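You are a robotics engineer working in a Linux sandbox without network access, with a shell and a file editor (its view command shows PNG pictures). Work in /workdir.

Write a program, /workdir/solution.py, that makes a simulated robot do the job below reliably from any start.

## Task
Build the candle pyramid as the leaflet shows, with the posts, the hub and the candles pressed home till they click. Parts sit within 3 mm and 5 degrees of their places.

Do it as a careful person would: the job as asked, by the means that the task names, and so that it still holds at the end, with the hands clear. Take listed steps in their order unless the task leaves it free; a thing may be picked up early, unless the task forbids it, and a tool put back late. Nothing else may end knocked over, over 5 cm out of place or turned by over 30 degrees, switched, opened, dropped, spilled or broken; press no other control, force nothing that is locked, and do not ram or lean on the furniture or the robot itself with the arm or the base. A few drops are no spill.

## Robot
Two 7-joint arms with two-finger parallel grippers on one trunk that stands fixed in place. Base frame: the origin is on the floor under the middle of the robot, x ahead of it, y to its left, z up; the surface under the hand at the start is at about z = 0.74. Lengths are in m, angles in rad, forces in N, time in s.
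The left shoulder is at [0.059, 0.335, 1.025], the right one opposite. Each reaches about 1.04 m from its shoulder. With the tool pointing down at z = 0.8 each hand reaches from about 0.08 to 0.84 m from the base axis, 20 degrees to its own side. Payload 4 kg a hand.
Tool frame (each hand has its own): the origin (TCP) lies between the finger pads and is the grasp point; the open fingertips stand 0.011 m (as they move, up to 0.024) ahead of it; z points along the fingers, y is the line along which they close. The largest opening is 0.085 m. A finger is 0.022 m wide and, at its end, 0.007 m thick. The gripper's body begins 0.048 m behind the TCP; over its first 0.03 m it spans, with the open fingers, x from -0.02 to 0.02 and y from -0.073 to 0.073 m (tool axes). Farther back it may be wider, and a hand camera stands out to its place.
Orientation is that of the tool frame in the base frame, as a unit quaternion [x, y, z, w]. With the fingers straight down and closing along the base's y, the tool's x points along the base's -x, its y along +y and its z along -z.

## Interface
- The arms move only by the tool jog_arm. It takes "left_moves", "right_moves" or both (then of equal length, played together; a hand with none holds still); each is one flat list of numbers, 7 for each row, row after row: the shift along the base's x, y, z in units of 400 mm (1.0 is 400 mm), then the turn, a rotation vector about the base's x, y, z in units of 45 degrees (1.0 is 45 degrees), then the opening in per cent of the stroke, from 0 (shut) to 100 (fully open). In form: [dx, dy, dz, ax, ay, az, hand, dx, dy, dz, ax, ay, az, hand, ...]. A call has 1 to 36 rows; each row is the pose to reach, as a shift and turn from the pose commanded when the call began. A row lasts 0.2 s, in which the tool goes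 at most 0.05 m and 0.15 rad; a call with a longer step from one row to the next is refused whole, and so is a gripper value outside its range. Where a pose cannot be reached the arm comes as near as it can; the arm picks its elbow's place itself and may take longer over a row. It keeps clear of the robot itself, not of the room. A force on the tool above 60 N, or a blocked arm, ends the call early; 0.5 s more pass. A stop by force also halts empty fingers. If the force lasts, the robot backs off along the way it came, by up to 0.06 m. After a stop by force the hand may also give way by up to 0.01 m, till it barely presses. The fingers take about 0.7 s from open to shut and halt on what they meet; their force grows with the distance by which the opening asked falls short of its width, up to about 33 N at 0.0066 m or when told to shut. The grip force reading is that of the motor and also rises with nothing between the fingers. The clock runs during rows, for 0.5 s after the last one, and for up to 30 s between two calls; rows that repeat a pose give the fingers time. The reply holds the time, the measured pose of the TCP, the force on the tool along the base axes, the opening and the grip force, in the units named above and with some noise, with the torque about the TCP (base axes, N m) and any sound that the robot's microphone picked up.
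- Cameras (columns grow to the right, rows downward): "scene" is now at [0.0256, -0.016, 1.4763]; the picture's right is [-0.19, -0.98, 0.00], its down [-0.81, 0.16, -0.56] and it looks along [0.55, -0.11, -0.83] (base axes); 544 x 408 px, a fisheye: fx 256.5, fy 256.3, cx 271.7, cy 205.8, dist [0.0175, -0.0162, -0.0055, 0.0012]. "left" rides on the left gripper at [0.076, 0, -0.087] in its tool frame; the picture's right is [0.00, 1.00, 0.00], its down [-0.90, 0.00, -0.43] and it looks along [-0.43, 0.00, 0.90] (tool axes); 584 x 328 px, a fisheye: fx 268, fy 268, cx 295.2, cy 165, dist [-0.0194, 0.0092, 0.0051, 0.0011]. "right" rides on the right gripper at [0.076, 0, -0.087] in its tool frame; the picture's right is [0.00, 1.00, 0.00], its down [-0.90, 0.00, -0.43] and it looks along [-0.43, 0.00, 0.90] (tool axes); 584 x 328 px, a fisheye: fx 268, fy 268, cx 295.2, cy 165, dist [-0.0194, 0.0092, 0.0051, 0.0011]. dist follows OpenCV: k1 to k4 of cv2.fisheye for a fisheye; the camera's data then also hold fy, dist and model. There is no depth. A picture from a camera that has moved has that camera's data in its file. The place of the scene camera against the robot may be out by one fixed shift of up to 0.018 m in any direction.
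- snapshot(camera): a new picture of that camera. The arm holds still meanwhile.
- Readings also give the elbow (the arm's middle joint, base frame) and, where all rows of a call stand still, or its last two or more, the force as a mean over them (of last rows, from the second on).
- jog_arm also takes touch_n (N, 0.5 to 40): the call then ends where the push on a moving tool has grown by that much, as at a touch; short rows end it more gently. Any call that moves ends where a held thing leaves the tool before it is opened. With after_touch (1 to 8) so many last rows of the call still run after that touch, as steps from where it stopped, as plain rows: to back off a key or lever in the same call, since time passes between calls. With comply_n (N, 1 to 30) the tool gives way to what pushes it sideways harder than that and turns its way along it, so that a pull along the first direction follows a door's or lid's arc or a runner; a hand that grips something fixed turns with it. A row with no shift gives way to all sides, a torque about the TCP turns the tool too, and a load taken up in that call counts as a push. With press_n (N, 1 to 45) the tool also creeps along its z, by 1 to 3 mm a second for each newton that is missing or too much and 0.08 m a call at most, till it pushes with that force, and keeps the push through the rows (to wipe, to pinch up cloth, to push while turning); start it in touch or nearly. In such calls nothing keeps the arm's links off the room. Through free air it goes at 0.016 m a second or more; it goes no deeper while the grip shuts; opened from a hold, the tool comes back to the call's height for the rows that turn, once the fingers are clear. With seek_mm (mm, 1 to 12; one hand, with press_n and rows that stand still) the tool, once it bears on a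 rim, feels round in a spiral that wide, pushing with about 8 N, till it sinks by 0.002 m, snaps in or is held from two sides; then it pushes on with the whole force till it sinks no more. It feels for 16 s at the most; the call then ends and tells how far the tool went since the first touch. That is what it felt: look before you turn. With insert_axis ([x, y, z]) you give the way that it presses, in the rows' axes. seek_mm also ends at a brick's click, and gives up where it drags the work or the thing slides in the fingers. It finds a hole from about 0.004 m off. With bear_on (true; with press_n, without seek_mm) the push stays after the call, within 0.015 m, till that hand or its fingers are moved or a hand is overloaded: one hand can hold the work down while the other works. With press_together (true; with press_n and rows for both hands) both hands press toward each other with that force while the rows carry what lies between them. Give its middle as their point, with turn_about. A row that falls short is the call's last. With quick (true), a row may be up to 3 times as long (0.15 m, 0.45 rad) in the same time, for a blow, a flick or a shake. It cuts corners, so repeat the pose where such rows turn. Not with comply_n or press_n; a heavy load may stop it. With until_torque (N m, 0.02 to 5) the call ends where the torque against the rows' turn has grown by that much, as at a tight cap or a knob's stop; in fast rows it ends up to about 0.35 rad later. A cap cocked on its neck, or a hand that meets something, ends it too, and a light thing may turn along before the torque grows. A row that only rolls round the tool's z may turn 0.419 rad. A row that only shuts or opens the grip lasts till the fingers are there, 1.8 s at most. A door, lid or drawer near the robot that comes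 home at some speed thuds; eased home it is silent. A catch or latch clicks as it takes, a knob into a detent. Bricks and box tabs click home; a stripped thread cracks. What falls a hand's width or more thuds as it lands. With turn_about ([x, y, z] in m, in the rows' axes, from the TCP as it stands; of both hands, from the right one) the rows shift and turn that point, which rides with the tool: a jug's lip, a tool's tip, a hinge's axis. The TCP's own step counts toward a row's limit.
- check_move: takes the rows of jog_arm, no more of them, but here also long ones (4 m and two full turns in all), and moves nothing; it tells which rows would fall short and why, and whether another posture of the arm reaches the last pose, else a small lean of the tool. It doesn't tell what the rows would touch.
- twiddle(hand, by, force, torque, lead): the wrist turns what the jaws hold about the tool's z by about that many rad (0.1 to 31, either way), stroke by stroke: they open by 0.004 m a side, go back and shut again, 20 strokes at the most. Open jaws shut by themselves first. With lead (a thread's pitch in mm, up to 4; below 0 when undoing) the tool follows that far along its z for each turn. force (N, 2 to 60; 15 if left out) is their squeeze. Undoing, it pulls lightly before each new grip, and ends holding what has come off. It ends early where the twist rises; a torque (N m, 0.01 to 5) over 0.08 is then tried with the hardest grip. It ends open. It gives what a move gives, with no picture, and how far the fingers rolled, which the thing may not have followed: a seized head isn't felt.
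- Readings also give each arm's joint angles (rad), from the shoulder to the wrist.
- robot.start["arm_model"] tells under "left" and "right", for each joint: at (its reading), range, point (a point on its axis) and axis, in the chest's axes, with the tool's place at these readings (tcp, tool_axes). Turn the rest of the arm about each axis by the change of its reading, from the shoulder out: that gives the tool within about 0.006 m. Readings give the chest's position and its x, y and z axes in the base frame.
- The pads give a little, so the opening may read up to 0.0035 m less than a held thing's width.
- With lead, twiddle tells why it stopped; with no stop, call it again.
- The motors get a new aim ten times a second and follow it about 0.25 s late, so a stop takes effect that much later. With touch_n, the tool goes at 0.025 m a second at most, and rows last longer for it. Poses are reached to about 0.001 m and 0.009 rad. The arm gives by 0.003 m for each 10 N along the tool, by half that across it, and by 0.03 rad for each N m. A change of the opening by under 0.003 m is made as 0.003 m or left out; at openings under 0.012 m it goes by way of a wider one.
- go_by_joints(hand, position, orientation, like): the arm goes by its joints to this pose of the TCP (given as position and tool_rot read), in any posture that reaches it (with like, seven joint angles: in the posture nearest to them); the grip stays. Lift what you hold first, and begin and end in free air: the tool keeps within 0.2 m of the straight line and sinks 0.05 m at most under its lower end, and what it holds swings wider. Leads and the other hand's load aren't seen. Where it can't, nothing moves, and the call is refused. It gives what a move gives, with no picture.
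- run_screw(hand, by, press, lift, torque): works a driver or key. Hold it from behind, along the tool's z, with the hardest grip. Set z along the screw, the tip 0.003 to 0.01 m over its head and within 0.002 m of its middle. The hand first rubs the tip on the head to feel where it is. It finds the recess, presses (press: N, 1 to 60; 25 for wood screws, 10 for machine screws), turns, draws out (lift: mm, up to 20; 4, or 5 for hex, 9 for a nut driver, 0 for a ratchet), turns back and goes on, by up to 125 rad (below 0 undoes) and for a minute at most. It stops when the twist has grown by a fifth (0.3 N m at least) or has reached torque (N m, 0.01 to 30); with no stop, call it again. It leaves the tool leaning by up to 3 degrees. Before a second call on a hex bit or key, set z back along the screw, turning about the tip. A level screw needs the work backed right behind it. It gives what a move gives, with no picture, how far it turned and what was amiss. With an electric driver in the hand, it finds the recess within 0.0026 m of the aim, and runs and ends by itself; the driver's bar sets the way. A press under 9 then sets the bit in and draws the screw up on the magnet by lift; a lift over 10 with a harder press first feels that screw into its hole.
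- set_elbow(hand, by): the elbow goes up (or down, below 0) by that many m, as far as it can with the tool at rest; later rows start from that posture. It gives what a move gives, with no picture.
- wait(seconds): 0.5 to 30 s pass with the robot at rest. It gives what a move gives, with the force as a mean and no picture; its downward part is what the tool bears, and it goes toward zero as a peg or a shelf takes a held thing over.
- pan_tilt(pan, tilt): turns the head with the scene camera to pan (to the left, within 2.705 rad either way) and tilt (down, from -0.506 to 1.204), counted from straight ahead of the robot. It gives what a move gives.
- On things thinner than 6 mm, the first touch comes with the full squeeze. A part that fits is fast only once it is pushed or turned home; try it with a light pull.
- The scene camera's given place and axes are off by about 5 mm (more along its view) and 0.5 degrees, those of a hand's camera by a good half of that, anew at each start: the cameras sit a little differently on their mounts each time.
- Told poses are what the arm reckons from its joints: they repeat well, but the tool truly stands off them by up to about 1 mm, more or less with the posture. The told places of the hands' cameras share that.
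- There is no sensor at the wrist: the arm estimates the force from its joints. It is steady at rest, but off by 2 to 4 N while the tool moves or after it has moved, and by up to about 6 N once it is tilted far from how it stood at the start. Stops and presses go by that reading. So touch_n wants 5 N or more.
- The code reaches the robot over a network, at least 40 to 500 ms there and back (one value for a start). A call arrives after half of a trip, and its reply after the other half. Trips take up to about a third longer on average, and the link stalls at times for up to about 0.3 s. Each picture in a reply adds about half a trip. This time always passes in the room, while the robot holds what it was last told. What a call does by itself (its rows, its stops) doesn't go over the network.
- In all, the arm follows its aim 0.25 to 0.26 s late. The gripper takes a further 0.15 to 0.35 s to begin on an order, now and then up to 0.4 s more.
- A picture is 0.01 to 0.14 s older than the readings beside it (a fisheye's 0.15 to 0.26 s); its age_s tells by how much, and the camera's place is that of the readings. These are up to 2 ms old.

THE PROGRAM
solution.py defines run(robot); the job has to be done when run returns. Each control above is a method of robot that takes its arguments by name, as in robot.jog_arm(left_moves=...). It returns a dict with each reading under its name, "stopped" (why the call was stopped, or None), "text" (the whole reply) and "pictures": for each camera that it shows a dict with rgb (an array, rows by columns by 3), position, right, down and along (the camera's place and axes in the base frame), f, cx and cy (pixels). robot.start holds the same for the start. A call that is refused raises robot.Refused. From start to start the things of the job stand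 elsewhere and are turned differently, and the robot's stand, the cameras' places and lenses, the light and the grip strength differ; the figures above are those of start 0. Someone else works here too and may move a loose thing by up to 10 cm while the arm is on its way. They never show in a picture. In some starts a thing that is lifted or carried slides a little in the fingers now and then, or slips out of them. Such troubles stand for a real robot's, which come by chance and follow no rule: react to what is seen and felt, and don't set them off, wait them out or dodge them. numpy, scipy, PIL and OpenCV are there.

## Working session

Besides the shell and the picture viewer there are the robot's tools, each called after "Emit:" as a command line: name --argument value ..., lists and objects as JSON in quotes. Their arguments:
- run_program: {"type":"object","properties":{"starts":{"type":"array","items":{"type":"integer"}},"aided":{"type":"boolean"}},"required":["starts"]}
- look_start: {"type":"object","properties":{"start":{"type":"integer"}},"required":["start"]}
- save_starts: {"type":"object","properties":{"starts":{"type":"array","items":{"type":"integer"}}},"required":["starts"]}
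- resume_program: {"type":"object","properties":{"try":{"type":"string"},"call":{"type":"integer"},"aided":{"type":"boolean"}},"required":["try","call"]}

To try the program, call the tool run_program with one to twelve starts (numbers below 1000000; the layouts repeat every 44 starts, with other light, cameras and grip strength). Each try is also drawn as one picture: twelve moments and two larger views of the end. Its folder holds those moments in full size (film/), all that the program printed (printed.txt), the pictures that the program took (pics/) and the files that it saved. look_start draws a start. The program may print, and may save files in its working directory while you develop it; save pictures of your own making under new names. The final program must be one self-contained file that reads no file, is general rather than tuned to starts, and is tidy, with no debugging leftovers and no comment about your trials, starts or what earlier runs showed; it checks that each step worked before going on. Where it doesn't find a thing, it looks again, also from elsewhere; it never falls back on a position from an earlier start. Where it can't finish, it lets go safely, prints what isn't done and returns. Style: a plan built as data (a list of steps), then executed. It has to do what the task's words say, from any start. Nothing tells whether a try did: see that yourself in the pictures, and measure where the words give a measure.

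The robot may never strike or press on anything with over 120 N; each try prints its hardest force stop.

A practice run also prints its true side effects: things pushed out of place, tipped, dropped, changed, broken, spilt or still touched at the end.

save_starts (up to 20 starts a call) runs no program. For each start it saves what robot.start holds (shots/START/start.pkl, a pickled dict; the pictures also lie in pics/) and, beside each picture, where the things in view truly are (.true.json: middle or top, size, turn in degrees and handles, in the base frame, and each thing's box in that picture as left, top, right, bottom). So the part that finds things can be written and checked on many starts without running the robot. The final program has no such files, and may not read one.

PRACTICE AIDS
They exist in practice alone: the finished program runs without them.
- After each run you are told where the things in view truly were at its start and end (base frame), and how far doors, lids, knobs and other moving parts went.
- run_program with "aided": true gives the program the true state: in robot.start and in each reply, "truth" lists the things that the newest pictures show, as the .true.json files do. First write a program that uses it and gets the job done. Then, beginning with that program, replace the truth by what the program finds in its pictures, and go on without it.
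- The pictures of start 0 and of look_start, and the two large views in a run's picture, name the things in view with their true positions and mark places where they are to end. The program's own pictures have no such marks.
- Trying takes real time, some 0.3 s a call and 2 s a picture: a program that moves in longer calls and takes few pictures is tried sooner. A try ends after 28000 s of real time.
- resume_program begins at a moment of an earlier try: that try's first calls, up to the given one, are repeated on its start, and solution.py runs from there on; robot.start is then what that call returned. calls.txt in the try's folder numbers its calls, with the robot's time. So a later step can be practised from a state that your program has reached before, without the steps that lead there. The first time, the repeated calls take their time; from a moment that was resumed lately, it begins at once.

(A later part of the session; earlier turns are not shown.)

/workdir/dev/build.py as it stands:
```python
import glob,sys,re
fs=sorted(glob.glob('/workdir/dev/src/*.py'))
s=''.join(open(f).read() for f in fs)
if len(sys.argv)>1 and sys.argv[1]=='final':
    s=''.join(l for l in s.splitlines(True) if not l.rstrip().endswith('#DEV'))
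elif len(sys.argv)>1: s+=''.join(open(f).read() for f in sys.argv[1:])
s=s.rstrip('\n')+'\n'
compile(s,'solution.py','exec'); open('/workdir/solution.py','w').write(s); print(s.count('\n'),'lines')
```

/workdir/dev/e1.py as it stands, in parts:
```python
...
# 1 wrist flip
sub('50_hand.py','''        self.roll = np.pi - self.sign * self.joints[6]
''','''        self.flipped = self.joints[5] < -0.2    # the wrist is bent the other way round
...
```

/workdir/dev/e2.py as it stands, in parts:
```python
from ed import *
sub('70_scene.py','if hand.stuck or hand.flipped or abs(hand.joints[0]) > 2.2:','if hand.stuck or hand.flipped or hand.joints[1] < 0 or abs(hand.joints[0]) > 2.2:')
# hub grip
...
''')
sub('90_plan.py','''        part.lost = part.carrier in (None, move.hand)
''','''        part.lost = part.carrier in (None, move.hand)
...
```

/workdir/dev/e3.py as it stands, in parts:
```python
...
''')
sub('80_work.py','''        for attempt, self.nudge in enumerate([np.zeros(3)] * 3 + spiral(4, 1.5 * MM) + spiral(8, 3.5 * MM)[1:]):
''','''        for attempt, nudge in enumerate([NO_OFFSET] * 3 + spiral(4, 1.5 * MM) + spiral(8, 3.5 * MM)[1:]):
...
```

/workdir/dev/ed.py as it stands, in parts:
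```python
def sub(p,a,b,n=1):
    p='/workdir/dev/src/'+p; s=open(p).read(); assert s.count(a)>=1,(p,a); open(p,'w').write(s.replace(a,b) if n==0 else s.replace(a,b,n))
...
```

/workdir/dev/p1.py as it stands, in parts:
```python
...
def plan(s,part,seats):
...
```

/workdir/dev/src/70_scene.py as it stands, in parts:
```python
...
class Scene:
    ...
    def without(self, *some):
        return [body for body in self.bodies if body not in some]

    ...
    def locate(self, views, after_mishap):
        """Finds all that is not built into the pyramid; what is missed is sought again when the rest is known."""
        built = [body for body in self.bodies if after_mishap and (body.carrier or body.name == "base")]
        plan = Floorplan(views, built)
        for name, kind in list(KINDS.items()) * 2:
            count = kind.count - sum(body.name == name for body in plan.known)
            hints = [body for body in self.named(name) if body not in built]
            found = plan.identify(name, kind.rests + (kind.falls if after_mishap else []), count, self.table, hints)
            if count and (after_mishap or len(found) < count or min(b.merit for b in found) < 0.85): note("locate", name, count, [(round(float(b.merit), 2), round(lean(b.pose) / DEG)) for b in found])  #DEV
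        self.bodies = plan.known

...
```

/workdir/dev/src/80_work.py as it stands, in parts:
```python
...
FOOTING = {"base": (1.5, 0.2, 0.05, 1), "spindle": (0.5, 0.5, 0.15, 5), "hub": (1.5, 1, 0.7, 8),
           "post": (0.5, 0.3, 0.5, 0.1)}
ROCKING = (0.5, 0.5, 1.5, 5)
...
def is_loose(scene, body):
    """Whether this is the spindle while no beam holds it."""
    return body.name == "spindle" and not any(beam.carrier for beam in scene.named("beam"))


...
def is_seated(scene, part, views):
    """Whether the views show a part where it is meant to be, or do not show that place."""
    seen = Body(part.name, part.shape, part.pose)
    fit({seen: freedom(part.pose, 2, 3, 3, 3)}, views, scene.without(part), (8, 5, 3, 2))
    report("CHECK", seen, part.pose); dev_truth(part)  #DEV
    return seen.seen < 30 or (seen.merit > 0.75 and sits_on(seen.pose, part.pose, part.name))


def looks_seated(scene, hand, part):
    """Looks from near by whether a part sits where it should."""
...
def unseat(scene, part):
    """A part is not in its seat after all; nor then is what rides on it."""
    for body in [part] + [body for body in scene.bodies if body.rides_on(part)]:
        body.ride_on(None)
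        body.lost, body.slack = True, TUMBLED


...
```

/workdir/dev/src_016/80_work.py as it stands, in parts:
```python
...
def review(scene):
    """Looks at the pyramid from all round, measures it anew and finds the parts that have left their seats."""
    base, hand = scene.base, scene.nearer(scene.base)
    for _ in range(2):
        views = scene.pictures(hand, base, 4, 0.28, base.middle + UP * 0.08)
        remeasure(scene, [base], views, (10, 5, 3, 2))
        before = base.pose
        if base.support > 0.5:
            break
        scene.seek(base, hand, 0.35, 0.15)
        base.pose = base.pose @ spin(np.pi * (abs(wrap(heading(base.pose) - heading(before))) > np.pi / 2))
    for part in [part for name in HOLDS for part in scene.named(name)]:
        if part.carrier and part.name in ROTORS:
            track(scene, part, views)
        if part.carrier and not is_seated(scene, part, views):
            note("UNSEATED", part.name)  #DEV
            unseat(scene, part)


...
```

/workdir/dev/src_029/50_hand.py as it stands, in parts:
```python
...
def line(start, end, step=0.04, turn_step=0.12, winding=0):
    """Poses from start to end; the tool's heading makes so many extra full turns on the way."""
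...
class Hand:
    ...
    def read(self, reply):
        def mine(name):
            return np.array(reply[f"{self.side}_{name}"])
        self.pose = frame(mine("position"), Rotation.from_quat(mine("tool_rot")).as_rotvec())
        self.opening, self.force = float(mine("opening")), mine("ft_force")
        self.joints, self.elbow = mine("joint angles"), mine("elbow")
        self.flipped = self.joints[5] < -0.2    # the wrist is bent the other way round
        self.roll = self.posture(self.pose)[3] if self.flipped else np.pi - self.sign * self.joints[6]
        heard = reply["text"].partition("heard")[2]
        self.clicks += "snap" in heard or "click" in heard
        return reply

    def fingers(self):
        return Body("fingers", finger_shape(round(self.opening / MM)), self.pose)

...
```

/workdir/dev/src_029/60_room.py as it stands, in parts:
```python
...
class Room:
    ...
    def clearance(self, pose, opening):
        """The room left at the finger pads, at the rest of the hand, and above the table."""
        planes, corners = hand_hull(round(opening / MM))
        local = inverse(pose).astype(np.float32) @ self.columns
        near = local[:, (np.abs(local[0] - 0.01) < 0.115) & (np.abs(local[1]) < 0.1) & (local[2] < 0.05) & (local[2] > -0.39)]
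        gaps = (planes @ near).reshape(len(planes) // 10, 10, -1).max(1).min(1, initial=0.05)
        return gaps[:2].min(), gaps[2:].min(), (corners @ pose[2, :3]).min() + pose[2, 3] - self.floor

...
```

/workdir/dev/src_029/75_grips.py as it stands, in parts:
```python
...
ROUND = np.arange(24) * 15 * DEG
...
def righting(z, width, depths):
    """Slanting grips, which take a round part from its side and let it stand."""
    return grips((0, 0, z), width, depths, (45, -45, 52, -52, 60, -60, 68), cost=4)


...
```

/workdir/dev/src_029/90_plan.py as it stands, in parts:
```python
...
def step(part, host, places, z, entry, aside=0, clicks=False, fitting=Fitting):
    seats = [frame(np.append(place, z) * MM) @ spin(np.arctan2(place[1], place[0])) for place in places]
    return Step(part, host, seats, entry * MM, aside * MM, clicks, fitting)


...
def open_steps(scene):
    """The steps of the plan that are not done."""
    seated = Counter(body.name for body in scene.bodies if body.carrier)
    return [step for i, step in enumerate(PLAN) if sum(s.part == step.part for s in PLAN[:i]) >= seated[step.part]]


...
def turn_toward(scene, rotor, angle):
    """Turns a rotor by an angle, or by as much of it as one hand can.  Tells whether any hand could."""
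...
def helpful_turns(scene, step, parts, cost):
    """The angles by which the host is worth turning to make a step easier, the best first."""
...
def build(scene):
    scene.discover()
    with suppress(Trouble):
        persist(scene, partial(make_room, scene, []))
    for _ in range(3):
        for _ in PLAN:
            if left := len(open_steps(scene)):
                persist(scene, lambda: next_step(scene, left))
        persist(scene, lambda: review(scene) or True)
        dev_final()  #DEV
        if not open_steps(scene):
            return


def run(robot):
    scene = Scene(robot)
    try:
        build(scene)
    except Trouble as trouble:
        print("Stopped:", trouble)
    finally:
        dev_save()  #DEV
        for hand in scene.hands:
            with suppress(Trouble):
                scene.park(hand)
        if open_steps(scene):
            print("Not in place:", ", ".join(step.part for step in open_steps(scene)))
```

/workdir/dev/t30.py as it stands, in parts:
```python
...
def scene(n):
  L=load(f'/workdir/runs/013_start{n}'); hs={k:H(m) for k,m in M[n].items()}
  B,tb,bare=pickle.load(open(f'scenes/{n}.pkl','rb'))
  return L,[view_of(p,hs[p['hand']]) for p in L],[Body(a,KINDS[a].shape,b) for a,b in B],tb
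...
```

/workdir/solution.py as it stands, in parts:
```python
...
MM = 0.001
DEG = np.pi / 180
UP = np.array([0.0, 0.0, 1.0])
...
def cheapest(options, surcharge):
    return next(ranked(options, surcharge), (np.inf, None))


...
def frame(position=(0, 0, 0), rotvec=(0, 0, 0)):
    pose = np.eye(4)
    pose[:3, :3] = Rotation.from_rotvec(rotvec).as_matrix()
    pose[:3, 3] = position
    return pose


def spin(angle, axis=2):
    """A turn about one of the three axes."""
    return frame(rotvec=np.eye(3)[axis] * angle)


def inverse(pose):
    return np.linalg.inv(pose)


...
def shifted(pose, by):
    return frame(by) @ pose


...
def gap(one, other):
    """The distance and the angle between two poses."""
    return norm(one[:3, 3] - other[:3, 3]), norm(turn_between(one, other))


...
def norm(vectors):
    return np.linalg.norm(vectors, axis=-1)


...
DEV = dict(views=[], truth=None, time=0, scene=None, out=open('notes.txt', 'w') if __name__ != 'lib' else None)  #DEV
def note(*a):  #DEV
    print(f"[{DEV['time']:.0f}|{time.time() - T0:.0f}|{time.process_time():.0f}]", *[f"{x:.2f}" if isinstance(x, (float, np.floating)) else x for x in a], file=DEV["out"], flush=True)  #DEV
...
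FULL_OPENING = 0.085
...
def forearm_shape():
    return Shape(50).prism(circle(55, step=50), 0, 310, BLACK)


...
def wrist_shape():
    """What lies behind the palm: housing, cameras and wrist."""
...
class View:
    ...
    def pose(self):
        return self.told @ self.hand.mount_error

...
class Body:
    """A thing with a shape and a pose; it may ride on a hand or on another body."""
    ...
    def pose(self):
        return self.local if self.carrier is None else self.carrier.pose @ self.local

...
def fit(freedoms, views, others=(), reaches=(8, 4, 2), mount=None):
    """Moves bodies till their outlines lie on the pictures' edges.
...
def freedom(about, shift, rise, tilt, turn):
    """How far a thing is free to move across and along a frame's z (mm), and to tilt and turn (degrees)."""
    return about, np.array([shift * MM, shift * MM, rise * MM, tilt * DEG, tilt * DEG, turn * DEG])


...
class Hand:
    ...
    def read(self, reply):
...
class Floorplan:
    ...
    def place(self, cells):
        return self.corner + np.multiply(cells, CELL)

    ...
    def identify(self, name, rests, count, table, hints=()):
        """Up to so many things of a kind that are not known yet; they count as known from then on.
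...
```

```bash
cd /workdir/dev; cat src/65_find.py src/75_grips.py
```

```text
# ---------------------------------------------------------------- finding things

CELL = 4 * MM
MAT_AREA = np.array([(0.16, -0.70), (1.22, 0.70)])


@lru_cache(maxsize=None)
def samples(shape):
    """Some points a little inside a shape, and their colours; a little bare wood on it tells nothing."""
    tones = [tone for tone in np.unique(shape.tones) if tone != PALE or np.mean(shape.tones == PALE) > 0.5]
    chosen = np.concatenate([mine[np.linspace(0, len(mine) - 1, 72 // len(tones)).astype(int)]
                             for mine in (np.flatnonzero(shape.tones == tone) for tone in tones)])
    near = cKDTree(shape.skin).query_ball_point(shape.skin[chosen], 0.014)
    return np.array([shape.skin[some].mean(0) for some in near]), shape.tones[chosen]


class Floorplan:
    """What the views show at each place and height over the mat, apart from the things known."""

    def __init__(self, views, known=(), area=MAT_AREA):
        self.views, self.corner = views, area[0]
        self.blocks = np.ceil((area[1] - area[0]) / CELL / 4).astype(int)
        self.clear = [view.covers(np.indices(view.size).T) & ~np.any([view.silhouette(b) for b in view.carried], 0)
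                      for view in views]
        self.taken = [np.zeros(view.colours.shape, bool) for view in views]
        self.layers, self.known = {}, []
        self.bare = self.layer(MAT, 0)[..., 0] > 0.5
        for body in known:
            self.explain(body)

    def explain(self, body):
        colours = range(8) if body.name == "leaflet" else np.unique(body.shape.tones)
        for view, taken in zip(self.views, self.taken):
            taken[colours] |= view.silhouette(body)
        self.known.append(body)
        self.layers = {}

    def place(self, cells):
        return self.corner + np.multiply(cells, CELL)

    def layer(self, colour, height):
        """For each cell, the shares of the views that speak for and against the colour being there."""
        if (colour, height) not in self.layers:
            coarse = self.place(np.indices(self.blocks).transpose(1, 2, 0) * 4 + 1.5)
            points = np.dstack([coarse, np.full(self.blocks, TABLE_Z + height)])
            sums = 0
            for view, clear, taken in zip(self.views, self.clear, self.taken):
                chance, free = view.colours[colour], clear & ~taken[colour]
                picture = np.dstack([chance * free, ~chance * free, clear * np.uint8(255)])
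                nearness = (0.3 / norm(points - UP * height - view.pose[:3, 3])) ** 2
                grid = cv2.resize(np.dstack([view.project(points), nearness]).astype(np.float32), None, fx=4, fy=4)
                sums = sums + cv2.remap(picture, grid[..., 0], grid[..., 1], cv2.INTER_LINEAR) * grid[..., 2:]
            self.layers[colour, height] = sums[..., :2] / (sums[..., 2:] + 30)
        return self.layers[colour, height]

    def table(self):
        """The corners of the mat, as far as the arms reach."""
        cells = np.argwhere(cv2.morphologyEx(self.bare.astype(np.uint8), cv2.MORPH_OPEN, np.ones((7, 7))))
        near = norm(np.abs(self.place(cells)) - SHOULDER[:2]) < 0.96
        return self.place(cv2.convexHull(cells[near])[:, 0])

    def scores(self, shape, pose):
        """How well a shape in this attitude matches at each cell: its colours inside, others around."""
        points, tones = samples(shape)
        points = carry(pose, points)
        ways = polar(1.0, np.arange(16) * 22.5 * DEG)
        to_edge = (carry(pose, shape.skin)[:, :2] @ ways.T).max(0) - points[:, :2] @ ways.T + 6 * MM
        around = points[:, :2] + ways[to_edge.argmin(1)] * to_edge.min(1)[:, None]
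        total = np.zeros(self.blocks * 4, np.float32)
        for point, outside, colour in zip(points, around, tones):
            spacing = 8 * MM if point[2] < 0.045 else 20 * MM
            layer = self.layer(colour, round(point[2] / spacing) * spacing)
            shifts = np.rint(np.array([(0, 0), point[:2], outside]) / CELL).astype(int)
            size = (total.shape - np.ptp(shifts, axis=0)).clip(0)
            here, inner, outer = (tuple(map(slice, corner, corner + size)) for corner in shifts - shifts.min(0))
            total[here] += layer[inner][..., 0] - 0.3 * layer[inner][..., 1] - layer[outer][..., 0]
        return total / len(points)

    def guesses(self, name, rests, table):
        """Bodies of a kind as they may lie on the table, the likeliest first."""
        shape, found = KINDS[name].shape, []
        for way in rests:
            for yaw in way.yaws:
                pose = spin(yaw) @ way.pose
                scores = self.scores(shape, pose)
                peaks = np.argwhere((scores >= cv2.dilate(scores, np.ones((7, 7)))) & (scores > 0.01))
                found += [(scores[i, j], shifted(pose, (*self.place((i, j)), TABLE_Z)), way.slack) for i, j in peaks]
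        found = [guess for guess in found if inset(table, carry(guess[1], shape.middle)) > -0.02]
        found.sort(key=lambda guess: -guess[0])
        return [Body(name, shape, pose, slack) for score, pose, slack in found if score > 0.25 * found[0][0]]

    def racked(self, name, table):
        """Bodies of a kind as they would stand in the holes of the long rack."""
        kind = KINDS[name]
        bodies = [Body(name, kind.shape, rack.pose @ frame((x * MM, 0, 0)) @ kind.rests[0].pose, RACKED)
                  for rack in self.known if rack.name == "long rack" for x in RACK_HOLES.get(name, ())]
        return [body for body in bodies if inset(table, body.middle) > -0.02]

    def matches(self, guesses, count):
        """So many different ones of the guesses, fitted to the views, the best first."""
        tried = []
        for guess in guesses:
            near = max(0.012, 0.2 * guess.shape.radius)
            if len(tried) < count and not any(other.slack is guess.slack and norm(guess.middle - other.middle) < near
                                              and gap(guess.pose, other.pose)[1] < 25 * DEG for other in tried):
                tried.append(guess)
        bodies = [Body(guess.name, guess.shape, guess.pose, guess.slack) for guess in tried]
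        for body in bodies:
            self.settle(body, best_views(body, self.views))
        return sorted(bodies, key=lambda body: 0.1 * (body.slack is TUMBLED) - body.merit)

    def novelty(self, body):
        """How much of a body shows in its colours where no known thing accounts for them."""
        points, tones = samples(body.shape)
        chances = [0]
        for view, clear, taken in zip(self.views, self.clear, self.taken):
            pixels = view.project(carry(body.pose, points))
            inside = view.covers(pixels)
            x, y = np.rint(pixels[inside]).astype(int).T
            chances += list((view.colours[tones[inside], y, x] * ~taken[tones[inside], y, x])[clear[y, x]] / 255)
        return np.mean(chances)

    def settle(self, body, views):
        """Fits a thing that lies about.

        A pose loses its contrast if it sinks into the mat, floats, or only borrows the edges of known things.
        """
        widest = 1.7 * body.slack[0] * MM * views[0].focal[0] / norm(body.middle - views[0].pose[:3, 3])
        reaches = [reach for reach in (20, 12, 8, 5) if reach < widest] + [3, 2]
        fit({body: freedom(frame(body.middle), *body.slack, 8)}, views, self.known, reaches)
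        points = body.points()
        height = points[:, 2].min() - TABLE_Z
        if height > 0:
            near = [other for other in self.known if norm(other.middle - body.middle) < other.shape.radius + 0.1]
            height = min([height] + [cKDTree(other.points()).query(points)[0].min() / 2 for other in near])
        body.contrast *= np.interp(abs(height), (4 * MM, 9 * MM), (1, 0)) * min(self.novelty(body) / 0.15, 1)

    def polish(self, body):
        """Fits a thing once more; one that may lean on something is also tried in other attitudes."""
        changes, views = [(0, 0, 0)], best_views(body, self.views)
        if body.slack is TUMBLED:
            changes += [(6, 0, 0), (6, 0, -12), (6, 0, 12), (0, 20, 0), (0, -20, 0)]
        if body.name == "vane":
            changes += [(5, 50, 0), (-3, -50, 0), (6, 15, -12), (6, 15, 12), (0, 180, 0)]
        middle = frame(body.shape.skin.mean(0))
        tips = [(UP * z * MM, middle @ frame(rotvec=(roll * DEG, pitch * DEG, 0)) @ inverse(middle))
                for z, roll, pitch in changes]
        for _ in range(3):
            before = body.merit
            best_of(body, [shifted(body.pose @ tip, rise) for rise, tip in tips], lambda: self.settle(body, views))
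            if abs(body.merit - before) < 0.03:
                break
        body.pose = shifted(body.pose, UP * max(TABLE_Z - body.points()[:, 2].min(), 0))

    def identify(self, name, rests, count, table, hints=()):
        """Up to so many things of a kind that are not known yet; they count as known from then on.

        The long rack is tried first.  What stands in it needs no contrast, since it is of the same wood.
        """
        found = []

        def accept(guesses, tries, least_merit, least_contrast):
            for body in self.matches(guesses, tries):
                alone = all(overlap(body, other) < 0.4 for other in self.known if other.name == name)
                if len(found) < count and body.merit > least_merit and body.contrast >= least_contrast and alone:
                    self.polish(body)
                    self.explain(body)
                    found.append(body)

        if count:
            accept(self.racked(name, table), 4, 0.68, 0)
        for least in (0.85, 0.6):
            if len(found) < count:
                accept([*hints, *self.guesses(name, rests, table)], len(hints) + (count + 6) * len(rests), least, 0.1)
        return found


def near_misses(body):
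    """The ways in which a part may hang on the pyramid if it has missed a seat up there."""
    changes = product(range(-40, 41, 10), (0, 14, -12, -26)) if body.pose[2, 3] > TABLE_Z + 0.1 else []
    return [Body(body.name, body.shape, shifted(body.pose @ spin(angle * DEG), UP * z * MM)) for angle, z in changes]


def best_of(body, poses, refit):
    """Fits a body from each of some poses and leaves it in the best."""
    results = []
    for pose in poses:
        body.pose = pose
        refit()
        results.append(copy.copy(body))
    vars(body).update(vars(max(results, key=lambda result: result.evidence)))


def best_views(body, views, count=5):
    """The views that show a body whole and from near by."""
    points = carry(body.pose, samples(body.shape)[0][::4])

    def worth(view):
        eye = view.pose[:3, 3]
        shown = view.covers(view.project(points)) & in_sight(points, eye, view.carried)
        return shown.mean() ** 2 / norm(body.middle - eye)
    ranked = sorted(((worth(view), i) for i, view in enumerate(views)), reverse=True)
    return [views[i] for value, i in ranked[:count] if value >= 0.25 * ranked[0][0]]


def overlap(one, other):
    """The share of a body that lies in or close to another."""
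    return (cKDTree(other.points() * (1, 1, 0.2)).query(one.points() * (1, 1, 0.2))[0] < 4 * MM).mean()


def inset(polygon, point):
    """How far inside a polygon a point lies."""
    return cv2.pointPolygonTest(polygon.astype(np.float32), (float(point[0]), float(point[1])), True)


# ---------------------------------------------------------------- ways to hold the parts

# The tool stands at pose in the part's frame, and ends at end in the frame of the place that the part goes to.
Grip = namedtuple("Grip", "pose width cost end")
Hold = namedtuple("Hold", "grips spins")
# Grips that lay a part on the mat, how it then lies, and the grips with which it is taken from there.
Detour = namedtuple("Detour", "grips lying then")
ROUND = np.arange(24) * 15 * DEG
EITHER_WAY = (0, 12, -12, 24, -24, 36, -36)
STAND_OFF = 55 * MM     # the hand comes straight at a part from this far
LIFT = 32 * MM          # and lifts it straight by this much
RELEASE = 8 * MM        # the fingers let go by this much


def grips(pinch, width, depths, pitches, yaws=(0,), roll=0, cost=0):
    """Ways to grip a part; the fingertips reach so deep past the point that they pinch."""
    poses = [(frame(np.multiply(pinch, MM)) @ spin(-roll * DEG, 0) @ tool_down(yaw * DEG, pitch * DEG)
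              @ frame(UP * (depth * MM - TIP_CLOSED)), cost + 0.25 * (depths[0] - depth) + (pitch / 35) ** 2)
             for depth, pitch, yaw in product(depths, pitches, yaws)]
    return [Grip(pose, width * MM, cost, pose) for pose, cost in poses]


def shallow(pinch, width, depth, pitches):
    """Grips just over a level face; the lowest corners of the fingertips reach so deep under the pinch."""
    return [grips(pinch, width, [(depth - 11 * abs(np.sin(pitch * DEG))) / np.cos(pitch * DEG)], [pitch])[0]
            for pitch in pitches]


def by_knob(pitch):
    """A grip on the ball of the hub; slanting fingers take it with their lower corners, to reach past its middle."""
    aside = np.interp(pitch, (0, 12, 24, 36), (0, 1.8, 5.4, 6.1))
    grip = grips((0, 0, 27), 17.6, [5.5 if pitch else 7], [pitch])[0]
    pose = grip.pose @ frame((-aside * MM, 0, 0))
    return grip._replace(pose=pose, end=pose)


def by_root(x, z, width, depths, pitches, roll=0, cost=0):
    """Grips on the root of a vane; fingers that lean over its blade stand farther from that."""
    return [grip for pitch, (yaw, sign) in product(pitches, ((0, -1), (180, 1)))
            for grip in grips((x - max(sign * pitch, 0) / 8, 0, z), width, depths, [pitch], [yaw], roll, cost)]


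def righting(z, width, depths):
    """Slanting grips, which take a round part from its side and let it stand."""
    return grips((0, 0, z), width, depths, (45, -45, 52, -52, 60, -60, 68), cost=4)


HOLDS = {
    "spindle": Hold(grips((0, 0, 172), 7.6, [20], (0, 15, 30, 45)) + righting(105, 13, [12, 6]), ROUND),
    "snowman": Hold(grips((0, 0, 38), 18, [9], (0, 15, 30, 42)) + righting(20, 23, [5, 3]), ROUND),
    "tree": Hold(grips((0, 0, 21.2), 20.8, [7, 4], (0, 15, 30, 42)) + righting(23, 20.8, [4, 2.5]), ROUND),
    "post": Hold(grips((0, 0, 141), 20, [15], (0, 15, 30, 42)) + righting(140, 20, [4, 2.5, 1]), ROUND),
    "beam": Hold(shallow((0, 0, 6), 26, 4.3, EITHER_WAY + (46, -46, -54, -62)), (0, np.pi)),
    "candle": Hold(grips((0, 0, 58), 13.8, [14, 8, 3], (0, 4, -4, -8, 15, 30, 42)) + righting(52, 13.8, [2, 0, -1.5, -3]), ROUND),
    "hub": Hold([by_knob(pitch) for pitch in (0, 12, 24, 36)], ROUND),
    "vane": Hold(by_root(11, 6.5, 11.8, [4, 2, 0], EITHER_WAY), (0,)),
}
# Where a round part that lies on its side is gripped to carry it as it lies: heights and widths.
WAISTS = {"spindle": [(70, 13), (105, 13)], "post": [(85, 16.8), (55, 18.6), (112, 15.3)],
          "candle": [(37, 13.8), (16, 13.8), (54, 13.8)], "snowman": [(17.7, 23)], "tree": [(23, 20.8), (6, 24)]}


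def laying(name, some, pitch=0, roll=0):
    """The grips, ending with the part in that attitude on the mat, or as near to it as the fingers allow."""
    shape, attitude, laid = KINDS[name].shape, spin(pitch * DEG, 1) @ spin(roll * DEG, 0), []
    lowest = carry(attitude, shape.skin)[:, 2].min()
    for grip in some:
        fingers = carry(attitude @ grip.pose, finger_shape(round((grip.width + RELEASE) / MM)).corners)
        drop = max(lowest - fingers[:, 2].min() + 0.7 * MM, 0)
        end = shifted(attitude @ grip.pose, -np.append(carry(attitude, shape.middle)[:2], lowest - drop))
        laid.append(grip._replace(cost=grip.cost + 0.6 * drop / MM, end=end))
    return laid


def vane_detours():
    """A vane is laid flat, or from its back onto its side, or else only carried elsewhere."""
    flat, nearly_flat, on_side, on_back = (11, -29.5), (9.5, -34), (-5.6, -77), (0, 167)
    pitches = (0, 8, -8, 16, -16, 30, -30, 45, -45)

    def pinch(x, width, depths, roll, cost):
        return grips((x, 0, 5.9), width, depths, pitches, (0, 180), roll, cost)

    by_faces = by_root(12, 5.9, 11.8, [4, 2, 0, -2], pitches) + pinch(-1, 11.8, [4, 2, 0, -2], 0, 1)
    by_edges = by_root(12, 5.9, 16.7, [4, 2], pitches, -45, 4) + pinch(-1, 16.7, [4, 2], -45, 5)
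    by_peg = grips((0, 0, -10), 6.8, [3], (37, -37, 44, -44), (90, -90), 180)
    by_blade = pinch(45, 2, [0, -4], -120, 7) + pinch(70, 2, [0, -4, -8], -120, 7)
    from_below = by_root(12, 5.9, 11.8, [4, 2, 0], pitches, 180, 7) + pinch(16.5, 11.8, [2, 0], 90, 8)
    flatten = (laying("vane", by_faces + by_edges, *flat) + laying("vane", by_peg, -7, -88)
               + laying("vane", pinch(16.5, 11.8, [2, 0], -90, 2), *nearly_flat))
    tip_over = laying("vane", by_blade, *on_side)
    poses = [way.pose for way in KINDS["vane"].rests]
    return [Detour(flatten, poses[0], HOLDS["vane"].grips), Detour(tip_over, poses[1], flatten),
            Detour(laying("vane", from_below, *on_back), poses[2], flatten + tip_over)]


@lru_cache(maxsize=None)
def detours(name):
    """The ways to lay down a part that cannot go straight to its seat."""
    if name == "vane":
        return vane_detours()
    ways, upright, usual = [], np.eye(4), HOLDS[name].grips
    if name not in ("spindle", "post"):
        ways.append(Detour(laying(name, usual), upright, usual))
    if name in WAISTS:
        some = [grip for (z, width), (sign, yaw) in product(WAISTS[name], ((1, 0), (-1, 180)))
                for grip in grips((0, 0, z), width, [8, 5, 2], sign * np.array([90, 75, 105, 60, 120]), [yaw])]
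        ways.append(Detour(laying(name, some, ON_SIDE[name][1]), rest(FLAT, *ON_SIDE[name]).pose, usual))
    if name == "beam":
        some = [grip for x in (0, 35, -35) for grip in grips((x, 0, 6), 12, [2], EITHER_WAY, (0, 180), 90, abs(x) / 20)]
        ways.append(Detour(laying(name, some, roll=35), upright, usual))
    if name == "hub":
        some = grips((0, 0, 9), 75.2, [2], [-110, -125], [180]) + grips((0, 0, 9), 75.2, [2], [110, 125])
        ways.append(Detour(laying(name, some, 55), upright, usual))
    return ways


# ---------------------------------------------------------------- choosing a move

# The hand takes the part with the tool at grasp (in the part's frame) and brings it from origin to goal.
Move = namedtuple("Move", "cost hand part grasp width opening origin goal grip", defaults=[None])


def backed(pose, distance=STAND_OFF):
    return pose @ frame(-UP * distance)


def pick_cost(room, pose, width):
    """The cost of the room at a grasp, and the opening to come in with."""
    if not np.isfinite(room.crowding(pose, width + 5 * MM)):
        return np.inf, None
    return cheapest([(cost, min(width + extra * MM, FULL_OPENING)) for cost, extra in ((0, 22), (0.4, 14), (1.2, 8), (2.5, 5))],
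                    lambda opening: room.worst([backed(pose, back) for back in (0, 0.012, 0.03, 0.05)], opening))


def best_grasp(room, hand, pose, grip, spins):
    """The cost of taking a part at a pose with a grip, and the tool's pose for it."""
    poses = [pose @ spin(angle) @ grip.pose for angle in spins]
    return cheapest([(hand.effort(pose, backed(pose), shifted(pose, UP * LIFT)), pose) for pose in poses],
                    lambda pose: pick_cost(room, pose, grip.width)[0])


def best_setting(room, hand, poses, width, hover):
    """The cost of the easiest of some tool poses to come down to, and that pose."""
    return cheapest([(hand.effort(pose, shifted(pose, UP * hover)), pose) for pose in poses],
                    lambda pose: room.worst([shifted(pose, UP * hover * k / 3) for k in range(4)], width + RELEASE))


def best_move(scene, parts, hold, goals, hover):
    """The easiest way to bring one of the parts down on one of the goals; None if there is none."""
    whole = Room(scene.bodies, TABLE_Z)
    rooms = {part: Room(scene.without(part), TABLE_Z) for part in parts}
    goal_room = rooms[parts[0]] if len(parts) == 1 else whole

    @lru_cache(maxsize=None)
    def setting(hand, i):
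        return best_setting(goal_room, hand, [goal @ hold.grips[i].end for goal in goals], hold.grips[i].width, hover)

    @lru_cache(maxsize=None)
    def taking(hand, i, part):
        return best_grasp(rooms[part], hand, part.pose, hold.grips[i], hold.spins)

    def surcharge(option):
        cost = taking(*option)[0]
        return cost + setting(*option[:2])[0] if np.isfinite(cost) else cost

    options = [(grip.cost + scene.letdowns[hand, id(grip)] + scene.letdowns[hand, part], (hand, i, part))
               for hand, part in product(scene.hands, parts) for i, grip in enumerate(hold.grips)]
    for cost, (hand, i, part) in islice(ranked(options, surcharge), 8):
        start, end, width = taking(hand, i, part)[1], setting(hand, i)[1], hold.grips[i].width
        grasp, opening = inverse(part.pose) @ start, pick_cost(rooms[part], start, width)[1]
        laden = hand.imagined(shifted(start, UP * LIFT), width, Body(part.name, part.shape, inverse(grasp)))
        if (whole.route(hand.imagined(hand.home, opening), backed(start))
                and rooms[part].route(laden, shifted(end, UP * hover))):
            return Move(cost, hand, part, grasp, width, opening, part.pose, end @ inverse(grasp), hold.grips[i])
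    return None


def taking_cost(scene, vane):
    """How hard it is to lift a vane in any way and to put it back."""
    some = [grip._replace(end=grip.pose) for way in detours("vane") for grip in way.grips]
    move = best_move(scene, [vane], Hold(some, (0,)), [vane.pose], LIFT)
    return move.cost if move else np.inf


def foreseen(scene):
    """The scene with the room that the pyramid is going to take up."""
    future = copy.copy(scene)
    future.bodies = scene.bodies + [Body("pyramid", pyramid_shape(), scene.base.pose)]
    return future


def free_places(scene, parts, lying):
    """A few places on the mat with room for a part, the handiest first, each with the headings that fit."""
    shape, others = parts[0].shape, scene.without(*parts) if len(parts) == 1 else scene.bodies
    cells = MAT_AREA[0] + CELL * np.indices((np.ptp(MAT_AREA, axis=0) / CELL).astype(int)).transpose(1, 2, 0)
    free = np.zeros(cells.shape[:2], np.uint8)
    cv2.fillConvexPoly(free, ((scene.table - MAT_AREA[0]) / CELL).astype(np.int32)[:, ::-1], 1)
    free = cv2.erode(free, np.ones((11, 11)))
    free[norm(cells - scene.base.middle[:2]) < (SWEEP + 0.03 if parts[0].name == "vane" else 0.1)] = 0
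    for body in others:
        taken = ((body.points()[:, :2] - MAT_AREA[0]) / CELL).astype(np.int32)
        cv2.fillConvexPoly(free, cv2.convexHull(taken[:, ::-1].copy()), 0)
    space = cv2.distanceTransform(free, cv2.DIST_L2, 3) * CELL
    places = np.array(list(product(np.arange(0.3, 0.8, 0.02), np.arange(-0.54, 0.55, 0.02))))
    prints = np.array([carry(spin(yaw) @ lying, shape.skin[::5])[:, :2] for yaw in ROUND[::2]])
    under = ((places[:, None, None] + prints - MAT_AREA[0]) / CELL).astype(int)
    room = space[under[..., 0], under[..., 1]].min(2)
    costs = np.where(room.max(1) > 0.012, norm(places - (0.42, 0)) - 8 * np.minimum(room, 0.04).mean(1), np.inf)
    for _ in range(8):
        if np.isfinite(costs.min()):
            best = costs.argmin()
            costs[norm(places - places[best]) < 0.07] = np.inf
            yield [frame((*places[best], TABLE_Z)) @ spin(yaw) for yaw in ROUND[::2][room[best] > 0.012]]


def best_detour(scene, parts, wanted=None):
    """The easiest way to lay one of the parts down on a free place, if possible so that both hands get at it.

    wanted holds the hands and grips with which it has to be taken from there, where not all will do.
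    """
    later = foreseen(scene) if parts[0].name == "vane" else scene
    hold, room = HOLDS[parts[0].name], Room(later.without(*parts), TABLE_Z)

    def takers(pose, then):
        pairs = wanted or list(product(scene.hands, then))
        return sum(any(best_grasp(room, hand, pose, grip, hold.spins)[0] < 4 for user, grip in pairs if user is hand)
                   for hand in scene.hands)

    for some, lying, then in detours(parts[0].name):
        if any(np.isfinite(best_grasp(Room(scene.without(part), TABLE_Z), hand, part.pose, grip, hold.spins)[0])
               for part, hand, grip in product(parts, scene.hands, some)):
            lying = shifted(lying, -carry(lying, parts[0].shape.middle) * (1, 1, 0))
            places = list(free_places(scene, parts, lying))
            count = lru_cache(None)(lambda i, j: takers(places[i][j] @ lying, then))
            for least, (i, goals) in product((2, 1), enumerate(places)):
                goals = [goal for j, goal in enumerate(goals) if count(i, j) >= least]
                if move := goals and best_move(scene, parts, Hold(some, hold.spins), goals, LIFT):
                    return move
    return None


def ridges(part):
    """Points on top of a lying part on which a fingertip can bear."""
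    if part.name in WAISTS and lean(part.pose) > 45 * DEG:
        return [carry(part.pose, UP * z * MM) + UP * width / 2 * MM for z, width in WAISTS[part.name]]
    if part.name == "vane":
        blade_level = abs((part.pose @ spin(BLADE_ROLL, 0))[2, 2]) > 0.95
        spots = [(42, 2), (60, 2)] if blade_level else [(18, 7)]
        return [carry(part.pose, np.array([x, 0, 5.9]) * MM) + UP * rise * MM for x, rise in spots]
    points = part.points()
    top = points[points[:, 2] > points[:, 2].max() - 4 * MM]
    return [top[norm(top - top.mean(0)).argmin()]]


def best_drag(scene, part):
    """The hand, the tool's pose and the stroke that draw a part farthest into the open; None if there are none.

    A round part rolls half as far as the fingertips go, so these begin as far behind its ridge as they can.
    """
    room, points, options = Room(scene.without(part), TABLE_Z), part.points(), []
    handle = points[norm(points - part.pose[:3, 3]) < 0.025] if part.name == "vane" else points
    shares = (0.25, 0.5) if part.name in WAISTS else (0.33, 0.67, 1)

    def openness(stroke):
        brink = np.mean([max(0.015 - inset(scene.table, point + stroke), 0) for point in points[::20]])
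        return np.mean([room.tree.query(handle + stroke * share)[0].clip(0, 0.025) for share in shares]) - 2 * brink

    for yaw, behind in product(ROUND, np.array([19, 13, 9, 6, 4.5]) * MM):
        way = np.append(polar(1.0, yaw), 0)
        stroke = 2 * way * (behind - 1.5 * MM)
        gain = openness(stroke) - openness(NO_OFFSET)
        for ridge, roll, flip in product(ridges(part), (4, -4, 20, -20, 35, -35), (0, np.pi)):
            pose = placed(spin(yaw) @ spin(roll * DEG, 0) @ tool_down(flip), ridge + way * (11 * MM - behind))
            touch = pose @ frame((0, 7 * MM * np.sign(pose[2, 1]), -TIP_CLOSED))
            cost = sum(3 * (norm(touch[:3, 3] - place) < 5 * MM) for place in scene.dragged) - 1.5 * gain / MM
            options += [(cost + hand.effort(touch, shifted(touch, stroke + UP * LIFT)), (hand, touch, stroke))
                        for hand in scene.hands if gain > 0]
    return cheapest(options, lambda option: room.worst([option[1], shifted(*option[1:])], 0))[1]


def swung(rotor, angle):
    """The motion of a rotor's turn."""
    return rotor.pose @ spin(angle) @ inverse(rotor.pose)


def best_turn(scene, rotor, angle):
    """The easiest way to turn the spindle, the hub by itself or a vane, or the base by the beam; else None."""
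    handles = [body for body in scene.named("vane") + scene.named("beam") if body.carrier is rotor]
    rooms = {handle: Room(scene.without(handle), TABLE_Z) for handle in handles + [rotor] * (rotor.name in ROTORS)}
    still = Room([body for body in scene.without(rotor) if not body.rides_on(rotor)], TABLE_Z)
    swings = [swung(rotor, part) for part in np.linspace(0, angle, 7)]
    options = []
    for hand, handle in product(scene.hands, rooms):
        for grip, twist in product(*HOLDS[handle.name]):
            start = handle.pose @ spin(twist) @ grip.pose
            if hand.strain(start) < 1:
                arc = [swing @ start for swing in swings]
                if np.ptp([hand.posture(pose)[3] for pose in arc]) < np.pi:
                    cost = grip.cost + hand.effort(*arc, backed(arc[0]), backed(arc[-1]))
                    options.append((cost, (hand, handle, start, grip.width)))

    def crowding(option):
        _, handle, start, width = option
        return max(pick_cost(rooms[handle], start, width)[0], still.worst([swing @ start for swing in swings], width))

    cost, best = cheapest(options, crowding)
    if best is None:
        return None
    hand, handle, start, width = best
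    return Move(cost, hand, handle, inverse(handle.pose) @ start, width, pick_cost(rooms[handle], start, width)[1],
                handle.pose, swings[-1] @ handle.pose)
```

```bash
cd /workdir/dev; python3 build.py final; cp ../solution.py /tmp/final.py; awk 'length>120{print FILENAME": "FNR": "$0}' /tmp/final.py; python3 -m pyflakes /tmp/final.py 2>&1 | head; python3 - <<'E'
import ast,re,collections
s=open('/tmp/final.py').read(); t=ast.parse(s)
names=[]
for n in ast.walk(t):
    if isinstance(n,(ast.FunctionDef,ast.ClassDef)): names.append(n.name)
for n in t.body:
    if isinstance(n,ast.Assign):
        for x in ast.walk(n.targets[0]):
            if isinstance(x,ast.Name): names.append(x.id)
    if isinstance(n,(ast.Import,ast.ImportFrom)):
        names+= [a.asname or a.name for a in n.names]
print([n for n in names if len(re.findall(r'\b'+n+r'\b',s))<2])
# unused locals / attrs
for f in ast.walk(t):
    if isinstance(f,ast.FunctionDef):
        st={x.id for x in ast.walk(f) if isinstance(x,ast.Name) and isinstance(x.ctx,ast.Store)}|{a.arg for a in f.args.args}
        ld={x.id for x in ast.walk(f) if isinstance(x,ast.Name) and isinstance(x.ctx,ast.Load)}
        u=st-ld-{'_','self'}
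        if u: print(f.name,u)
st={x.attr for x in ast.walk(t) if isinstance(x,ast.Attribute) and isinstance(x.ctx,ast.Store)}
ld={x.attr for x in ast.walk(t) if isinstance(x,ast.Attribute) and isinstance(x.ctx,ast.Load)}
print(st-ld)
import builtins
allnames={x.id for x in ast.walk(t) if isinstance(x,ast.Name) and isinstance(x.ctx,ast.Store)}|set(names)|{a.arg for x in ast.walk(t) if isinstance(x,ast.arguments) for a in x.args+([x.vararg] if x.vararg else [])+([x.kwarg] if x.kwarg else [])}|set(dir(builtins))
print({x.id for x in ast.walk(t) if isinstance(x,ast.Name)}-allnames)
E
```

```text
2379 lines
/tmp/final.py: 785:         return [self.fingers(), Body("wrist", wrist_shape(), self.pose), Body("arm", forearm_shape(), frame(wrist, toward))]
/tmp/final.py: 915:         near = local[:, (np.abs(local[0] - 0.01) < 0.115) & (np.abs(local[1]) < 0.1) & (local[2] < 0.05) & (local[2] > -0.39)]
/tmp/final.py: 948:                 allowed = [room + 0.1 * norm(pose[:2, 3] - end[:2, 3]) + 0.005 * gap(pose, end)[1] for end, room in ends]
/tmp/final.py: 976:                     way = line(start, up, 0.03) + [up] + line(up, over, winding=winding) + [over] + line(over, goal, 0.03)
/tmp/final.py: 1467:     "candle": Hold(grips((0, 0, 58), 13.8, [14, 8, 3], (0, 4, -4, -8, 15, 30, 42)) + righting(52, 13.8, [2, 0, -1.5, -3]), ROUND),
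/tmp/final.py: 1544:     return cheapest([(cost, min(width + extra * MM, FULL_OPENING)) for cost, extra in ((0, 22), (0.4, 14), (1.2, 8), (2.5, 5))],
/tmp/final.py: 1793:     poses = [shifted(pads @ spin(swing * DEG, 1) @ inverse(pads) @ part.pose, -UP * slide * MM) for slide, swing in changes]
/tmp/final.py: 1826:     freedoms = {body: freedom(body.pose, *(ROCKING if is_loose(scene, body) else FOOTING[body.name])) for body in bodies}
/tmp/final.py: 1835:         fit({ghost: freedom(rotor.pose, 1, 1, 0.5, 5) for ghost in ghosts}, views, scene.without(*riders), (10, 5, 3, 2))
/tmp/final.py: 2024:         if part.carrier and not (is_seated(scene, part, views) or any(looks_seated(scene, h, part) for h in scene.hands)):
/tmp/final.py: 2320:     if any(turn_toward(scene, host, angle) for angle in helpful_turns(scene, step, parts, move.cost if move else np.inf)):
python3.13: No module named pyflakes
[]
locate {'found'}
{'force'}
{'refusal', 'trouble', 'lifts'}
```

```bash
cd /workdir/dev; python3 - <<'E'
from ed import *
sub('50_hand.py','''        return [self.fingers(), Body("wrist", wrist_shape(), self.pose), Body("arm", forearm_shape(), frame(wrist, toward))]''',
'''        forearm = Body("arm", forearm_shape(), frame(wrist, toward))
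        return [self.fingers(), Body("wrist", wrist_shape(), self.pose), forearm]''')
sub('50_hand.py','''        self.opening, self.force = float(mine("opening")), mine("ft_force")
''','''        self.opening = float(mine("opening"))
        self.force = mine("ft_force")  #DEV
''')
sub('60_room.py','''        local = inverse(pose).astype(np.float32) @ self.columns
        near = local[:, (np.abs(local[0] - 0.01) < 0.115) & (np.abs(local[1]) < 0.1) & (local[2] < 0.05) & (local[2] > -0.39)]''',
'''        x, y, z, _ = local = inverse(pose).astype(np.float32) @ self.columns
        near = local[:, (np.abs(x - 0.01) < 0.115) & (np.abs(y) < 0.1) & (z < 0.05) & (z > -0.39)]''')
sub('60_room.py','''                allowed = [room + 0.1 * norm(pose[:2, 3] - end[:2, 3]) + 0.005 * gap(pose, end)[1] for end, room in ends]''',
'''                allowed = [room + 0.1 * norm(pose[:2, 3] - end[:2, 3]) + 0.005 * gap(pose, end)[1]
                           for end, room in ends]''')
sub('60_room.py','''                    way = line(start, up, 0.03) + [up] + line(up, over, winding=winding) + [over] + line(over, goal, 0.03)''',
'''                    way = [*line(start, up, 0.03), up, *line(up, over, winding=winding), over, *line(over, goal, 0.03)]''')
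sub('75_grips.py','''(0, 4, -4, -8, 15, 30, 42)) + righting(52, 13.8, [2, 0, -1.5, -3]), ROUND),''','''(0, 4, -4, -8, 15, 30, 42))
                   + righting(52, 13.8, [2, 0, -1.5, -3]), ROUND),''')
sub('75_grips.py','''    return cheapest([(cost, min(width + extra * MM, FULL_OPENING)) for cost, extra in ((0, 22), (0.4, 14), (1.2, 8), (2.5, 5))],
''','''    margins = ((0, 22 * MM), (0.4, 14 * MM), (1.2, 8 * MM), (2.5, 5 * MM))
    return cheapest([(cost, min(width + margin, FULL_OPENING)) for cost, margin in margins],
''')
sub('80_work.py','''    poses = [shifted(pads @ spin(swing * DEG, 1) @ inverse(pads) @ part.pose, -UP * slide * MM) for slide, swing in changes]''',
'''    poses = [shifted(pads @ spin(swing * DEG, 1) @ inverse(pads) @ part.pose, -UP * slide * MM)
             for slide, swing in changes]''')
sub('80_work.py','''    freedoms = {body: freedom(body.pose, *(ROCKING if is_loose(scene, body) else FOOTING[body.name])) for body in bodies}''',
'''    freedoms = {body: freedom(body.pose, *(ROCKING if is_loose(scene, body) else FOOTING[body.name]))
                for body in bodies}''')
sub('80_work.py','''        fit({ghost: freedom(rotor.pose, 1, 1, 0.5, 5) for ghost in ghosts}, views, scene.without(*riders), (10, 5, 3, 2))''',
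'''        fit(dict.fromkeys(ghosts, freedom(rotor.pose, 1, 1, 0.5, 5)), views, scene.without(*riders), (10, 5, 3, 2))''')
sub('80_work.py','''        if part.carrier and not (is_seated(scene, part, views) or any(looks_seated(scene, h, part) for h in scene.hands)):
            note("UNSEATED", part.name)  #DEV
            unseat(scene, part)''','''        if part.carrier and not is_seated(scene, part, views):
            if not any(looks_seated(scene, hand, part) for hand in scene.hands):
                note("UNSEATED", part.name)  #DEV
                unseat(scene, part)''')
sub('90_plan.py','''    if any(turn_toward(scene, host, angle) for angle in helpful_turns(scene, step, parts, move.cost if move else np.inf)):''',
'''    angles = helpful_turns(scene, step, parts, move.cost if move else np.inf)
    if any(turn_toward(scene, host, angle) for angle in angles):''')
sub('70_scene.py','''            found = plan.identify(name, kind.rests + (kind.falls if after_mishap else []), count, self.table, hints)
''','''            known = len(plan.known)  #DEV
            plan.identify(name, kind.rests + (kind.falls if after_mishap else []), count, self.table, hints)
            found = plan.known[known:]  #DEV
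''')
sub('80_work.py','''    """A part is not in its seat after all; nor then is what rides on it."""
''','''    """A part is not in its seat after all; nor then is what rides on it."""
    print(f"The {part.name} is not home yet.")
''')
sub('90_plan.py','''        if open_steps(scene):
            print("Not in place:", ", ".join(step.part for step in open_steps(scene)))''',
'''        missing = ", ".join(step.part for step in open_steps(scene))
        print(f"Not in place: {missing}" if missing else "All parts are in place.")
''')
E
grep -n "clicked" src/*.py; python3 build.py final; awk 'length>120' ../solution.py; python3 build.py; cat sim.py | head -60
```

```text
src/40_fit.py:14:        self.clicked = False
src/80_work.py:237:    part.clicked = hand.clicks > clicks or (touched and abs(hand.pose[2, 3] - touch[2, 3]) < 4 * MM)
src/80_work.py:239:    if not part.clicked:
src/80_work.py:413:        part.clicked = hand.clicks > clicks
src/80_work.py:419:        if not any(looks_seated(scene, self.hand, part) for _ in range(2)) or part.clicked != self.step.clicks:
src/90_plan.py:139:            if step.clicks and not part.clicked:
2388 lines
2466 lines
# kinematic rehearsal on detected scenes: vision is stubbed
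from lib import *
import lib, traceback
from scipy.spatial.transform import Rotation as R
class Mock:
    class Refused(Exception): pass
    def __init__(s):
        s.start=pickle.load(open(f'/workdir/shots/0/start.pkl','rb')); s.st={k:v for k,v in s.start.items() if k not in('pictures','arm_model')}; s.st['text']=''; s.calls=0; s.width=0; s.pics=0
    def jog_arm(s,left_moves=None,right_moves=None,**k):
        s.calls+=1; s.st['stopped']=None; s.st['text']='heard: snap' if k.get('press_n',0)>10 else ''
        for side,m in (('left',left_moves),('right',right_moves)):
            if m is None: continue
            m=np.reshape(m,(-1,7)); assert len(m)<=36
            p0=np.array(s.st[side+'_position']); R0=R.from_quat(s.st[side+'_tool_rot']); pl,Rl=p0,R0; h=s.scene.hands[side=='right']
            for r in m:
                p=p0+r[:3]*.4; Q=R.from_rotvec(r[3:6]*np.pi/4)*R0
                assert np.linalg.norm(p-pl)<=.05 and (Q*Rl.inv()).magnitude()<=.15,(np.linalg.norm(p-pl),(Q*Rl.inv()).magnitude()); pl,Rl=p,Q
                T=frame(p,Q.as_rotvec()); _,el,_,ro=h.posture(T); q=list(s.st[side+'_joint angles']); last=np.pi-h.sign*q[6]
                if not h.reaches(T): note('UNREACHABLE',show(T),h.posture(T)[0::2])
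                ro=np.clip(last+wrap(ro-last),.2,6.08); q[6]=(np.pi-ro)*h.sign; s.st[side+'_joint angles']=q
            if k.get('touch_n')==6 and h.load and s.fitting: p=p+UP*0.007
            if k.get('touch_n')==6 and not h.load: p=p+UP*0.005; s.st['stopped']='touch'
            s.st[side+'_position']=p; s.st[side+'_tool_rot']=Q.as_quat(); s.st[side+'_elbow']=el; s.st[side+'_opening']=max(m[-1,6]*.00085,s.width); s.st['time']+=len(m)*.2+.7
        return dict(s.st)
    def go_by_joints(s,hand,position,orientation,like):
        s.st[hand+'_position']=position; s.st[hand+'_tool_rot']=orientation; s.st[hand+'_joint angles']=like; return dict(s.st)
    def set_elbow(s,**k): return dict(s.st)
class FV:
    def __init__(s,h): s.hand=h; s.pose=h.pose@CAMERA_IN_TOOL; s.carried=[]; M.pics+=1
def fake_fit(fr,*a,**k):
    for b in fr: b.support=.8; b.contrast=.5; b.seen=100
lib.dev_truth=lambda p:0; lib.fit=fake_fit; Hand.look=lambda h:FV(h); lib.dev_state=lambda *a:0; lib.dev_save=lambda:0; lib.report=lambda *a:0; lib.track=lambda *a:0; lib.dev_final=lambda:0
_c=lib.close_on
def close(scene,move): M.width=move.width; M.fitting=True; _c(scene,move)
lib.close_on=close
_l=lib.lay_down
def lay(scene,move): M.fitting=False; _l(scene,move)
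lib.lay_down=lay
def examine(s,part,hand):
    part.witnesses=[hand] if part.lost else part.witnesses+[hand]
    s.pictures(hand,part,3)
    if part.name=='vane' and not M.fitting and part is M.last:
        roll=np.degrees(np.arctan2(part.pose[2,1],part.pose[2,2])); K=KINDS['vane']; r=K.rests[0] if -42<roll<25 else K.rests[1] if -132<roll<=-42 else K.rests[2] if abs(roll)>140 else K.falls[1]
        part.pose=frame((*part.pose[:2,3],TABLE_Z))@spin(heading(part.pose))@r.pose; M.fitting=True
    part.lost=False
Scene.examine=examine
_g=lib.let_go
def lg(scene,hand,o): M.last=hand.load; _g(scene,hand,o)
lib.let_go=lg
_d=lib.detour
def det(scene,parts,*a):
    pickle.dump(([(b.name,b.pose,b.carrier.name if b.carrier else None) for b in scene.bodies],scene.table),open(f'/tmp/det{M.n}_{M.k}.pkl','wb')); M.k+=1
    if M.k>12: raise SystemExit
    _d(scene,parts,*a)
lib.detour=det
def rehearse(n,seed=0,bx=0,byaw=0):
    global M
    M=Mock(); M.n=n; M.k=0; M.fitting=True; M.last=None; B,tb,_=pickle.load(open(f'scenes/{n}.pkl','rb')); DEV['out']=open(f'/tmp/sim{n}.txt','w'); t0=time.time()
    def discover(s):
        M.scene=s
```

```bash
cd /workdir/dev; python3 - <<'E'
from ed import *
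sub('90_plan.py','''        missing = ", ".join(step.part for step in open_steps(scene))
        print(f"Not in place: {missing}" if missing else "All parts are in place.")
''','''        if open_steps(scene):
            print("Not in place:", ", ".join(step.part for step in open_steps(scene)))
''')
sub('90_plan.py','''        if not open_steps(scene):
            return
''','''        if not open_steps(scene):
            print("All parts are in place.")
            return
''')
E
python3 build.py; cp -r src src_030; OMP_NUM_THREADS=1 timeout 550 python3 sim.py 3 2>&1 | tail -5
```

```text
2467 lines
All parts are in place.
3 sp3l sp3l tr3r tr3r tr6l TURN1(spr30) tr3l tr3l sn7r sn7r po2l po2l po4l po4l be2r be2r ca2l ca2l ca2l ca2l ca5r ca5r ca7r ca7r hu1r hu1r va2r va2r va2r va2r va2r va2r va3r va4r va4r va8r | t=1389 calls=483 pics=167 cpu=110
```

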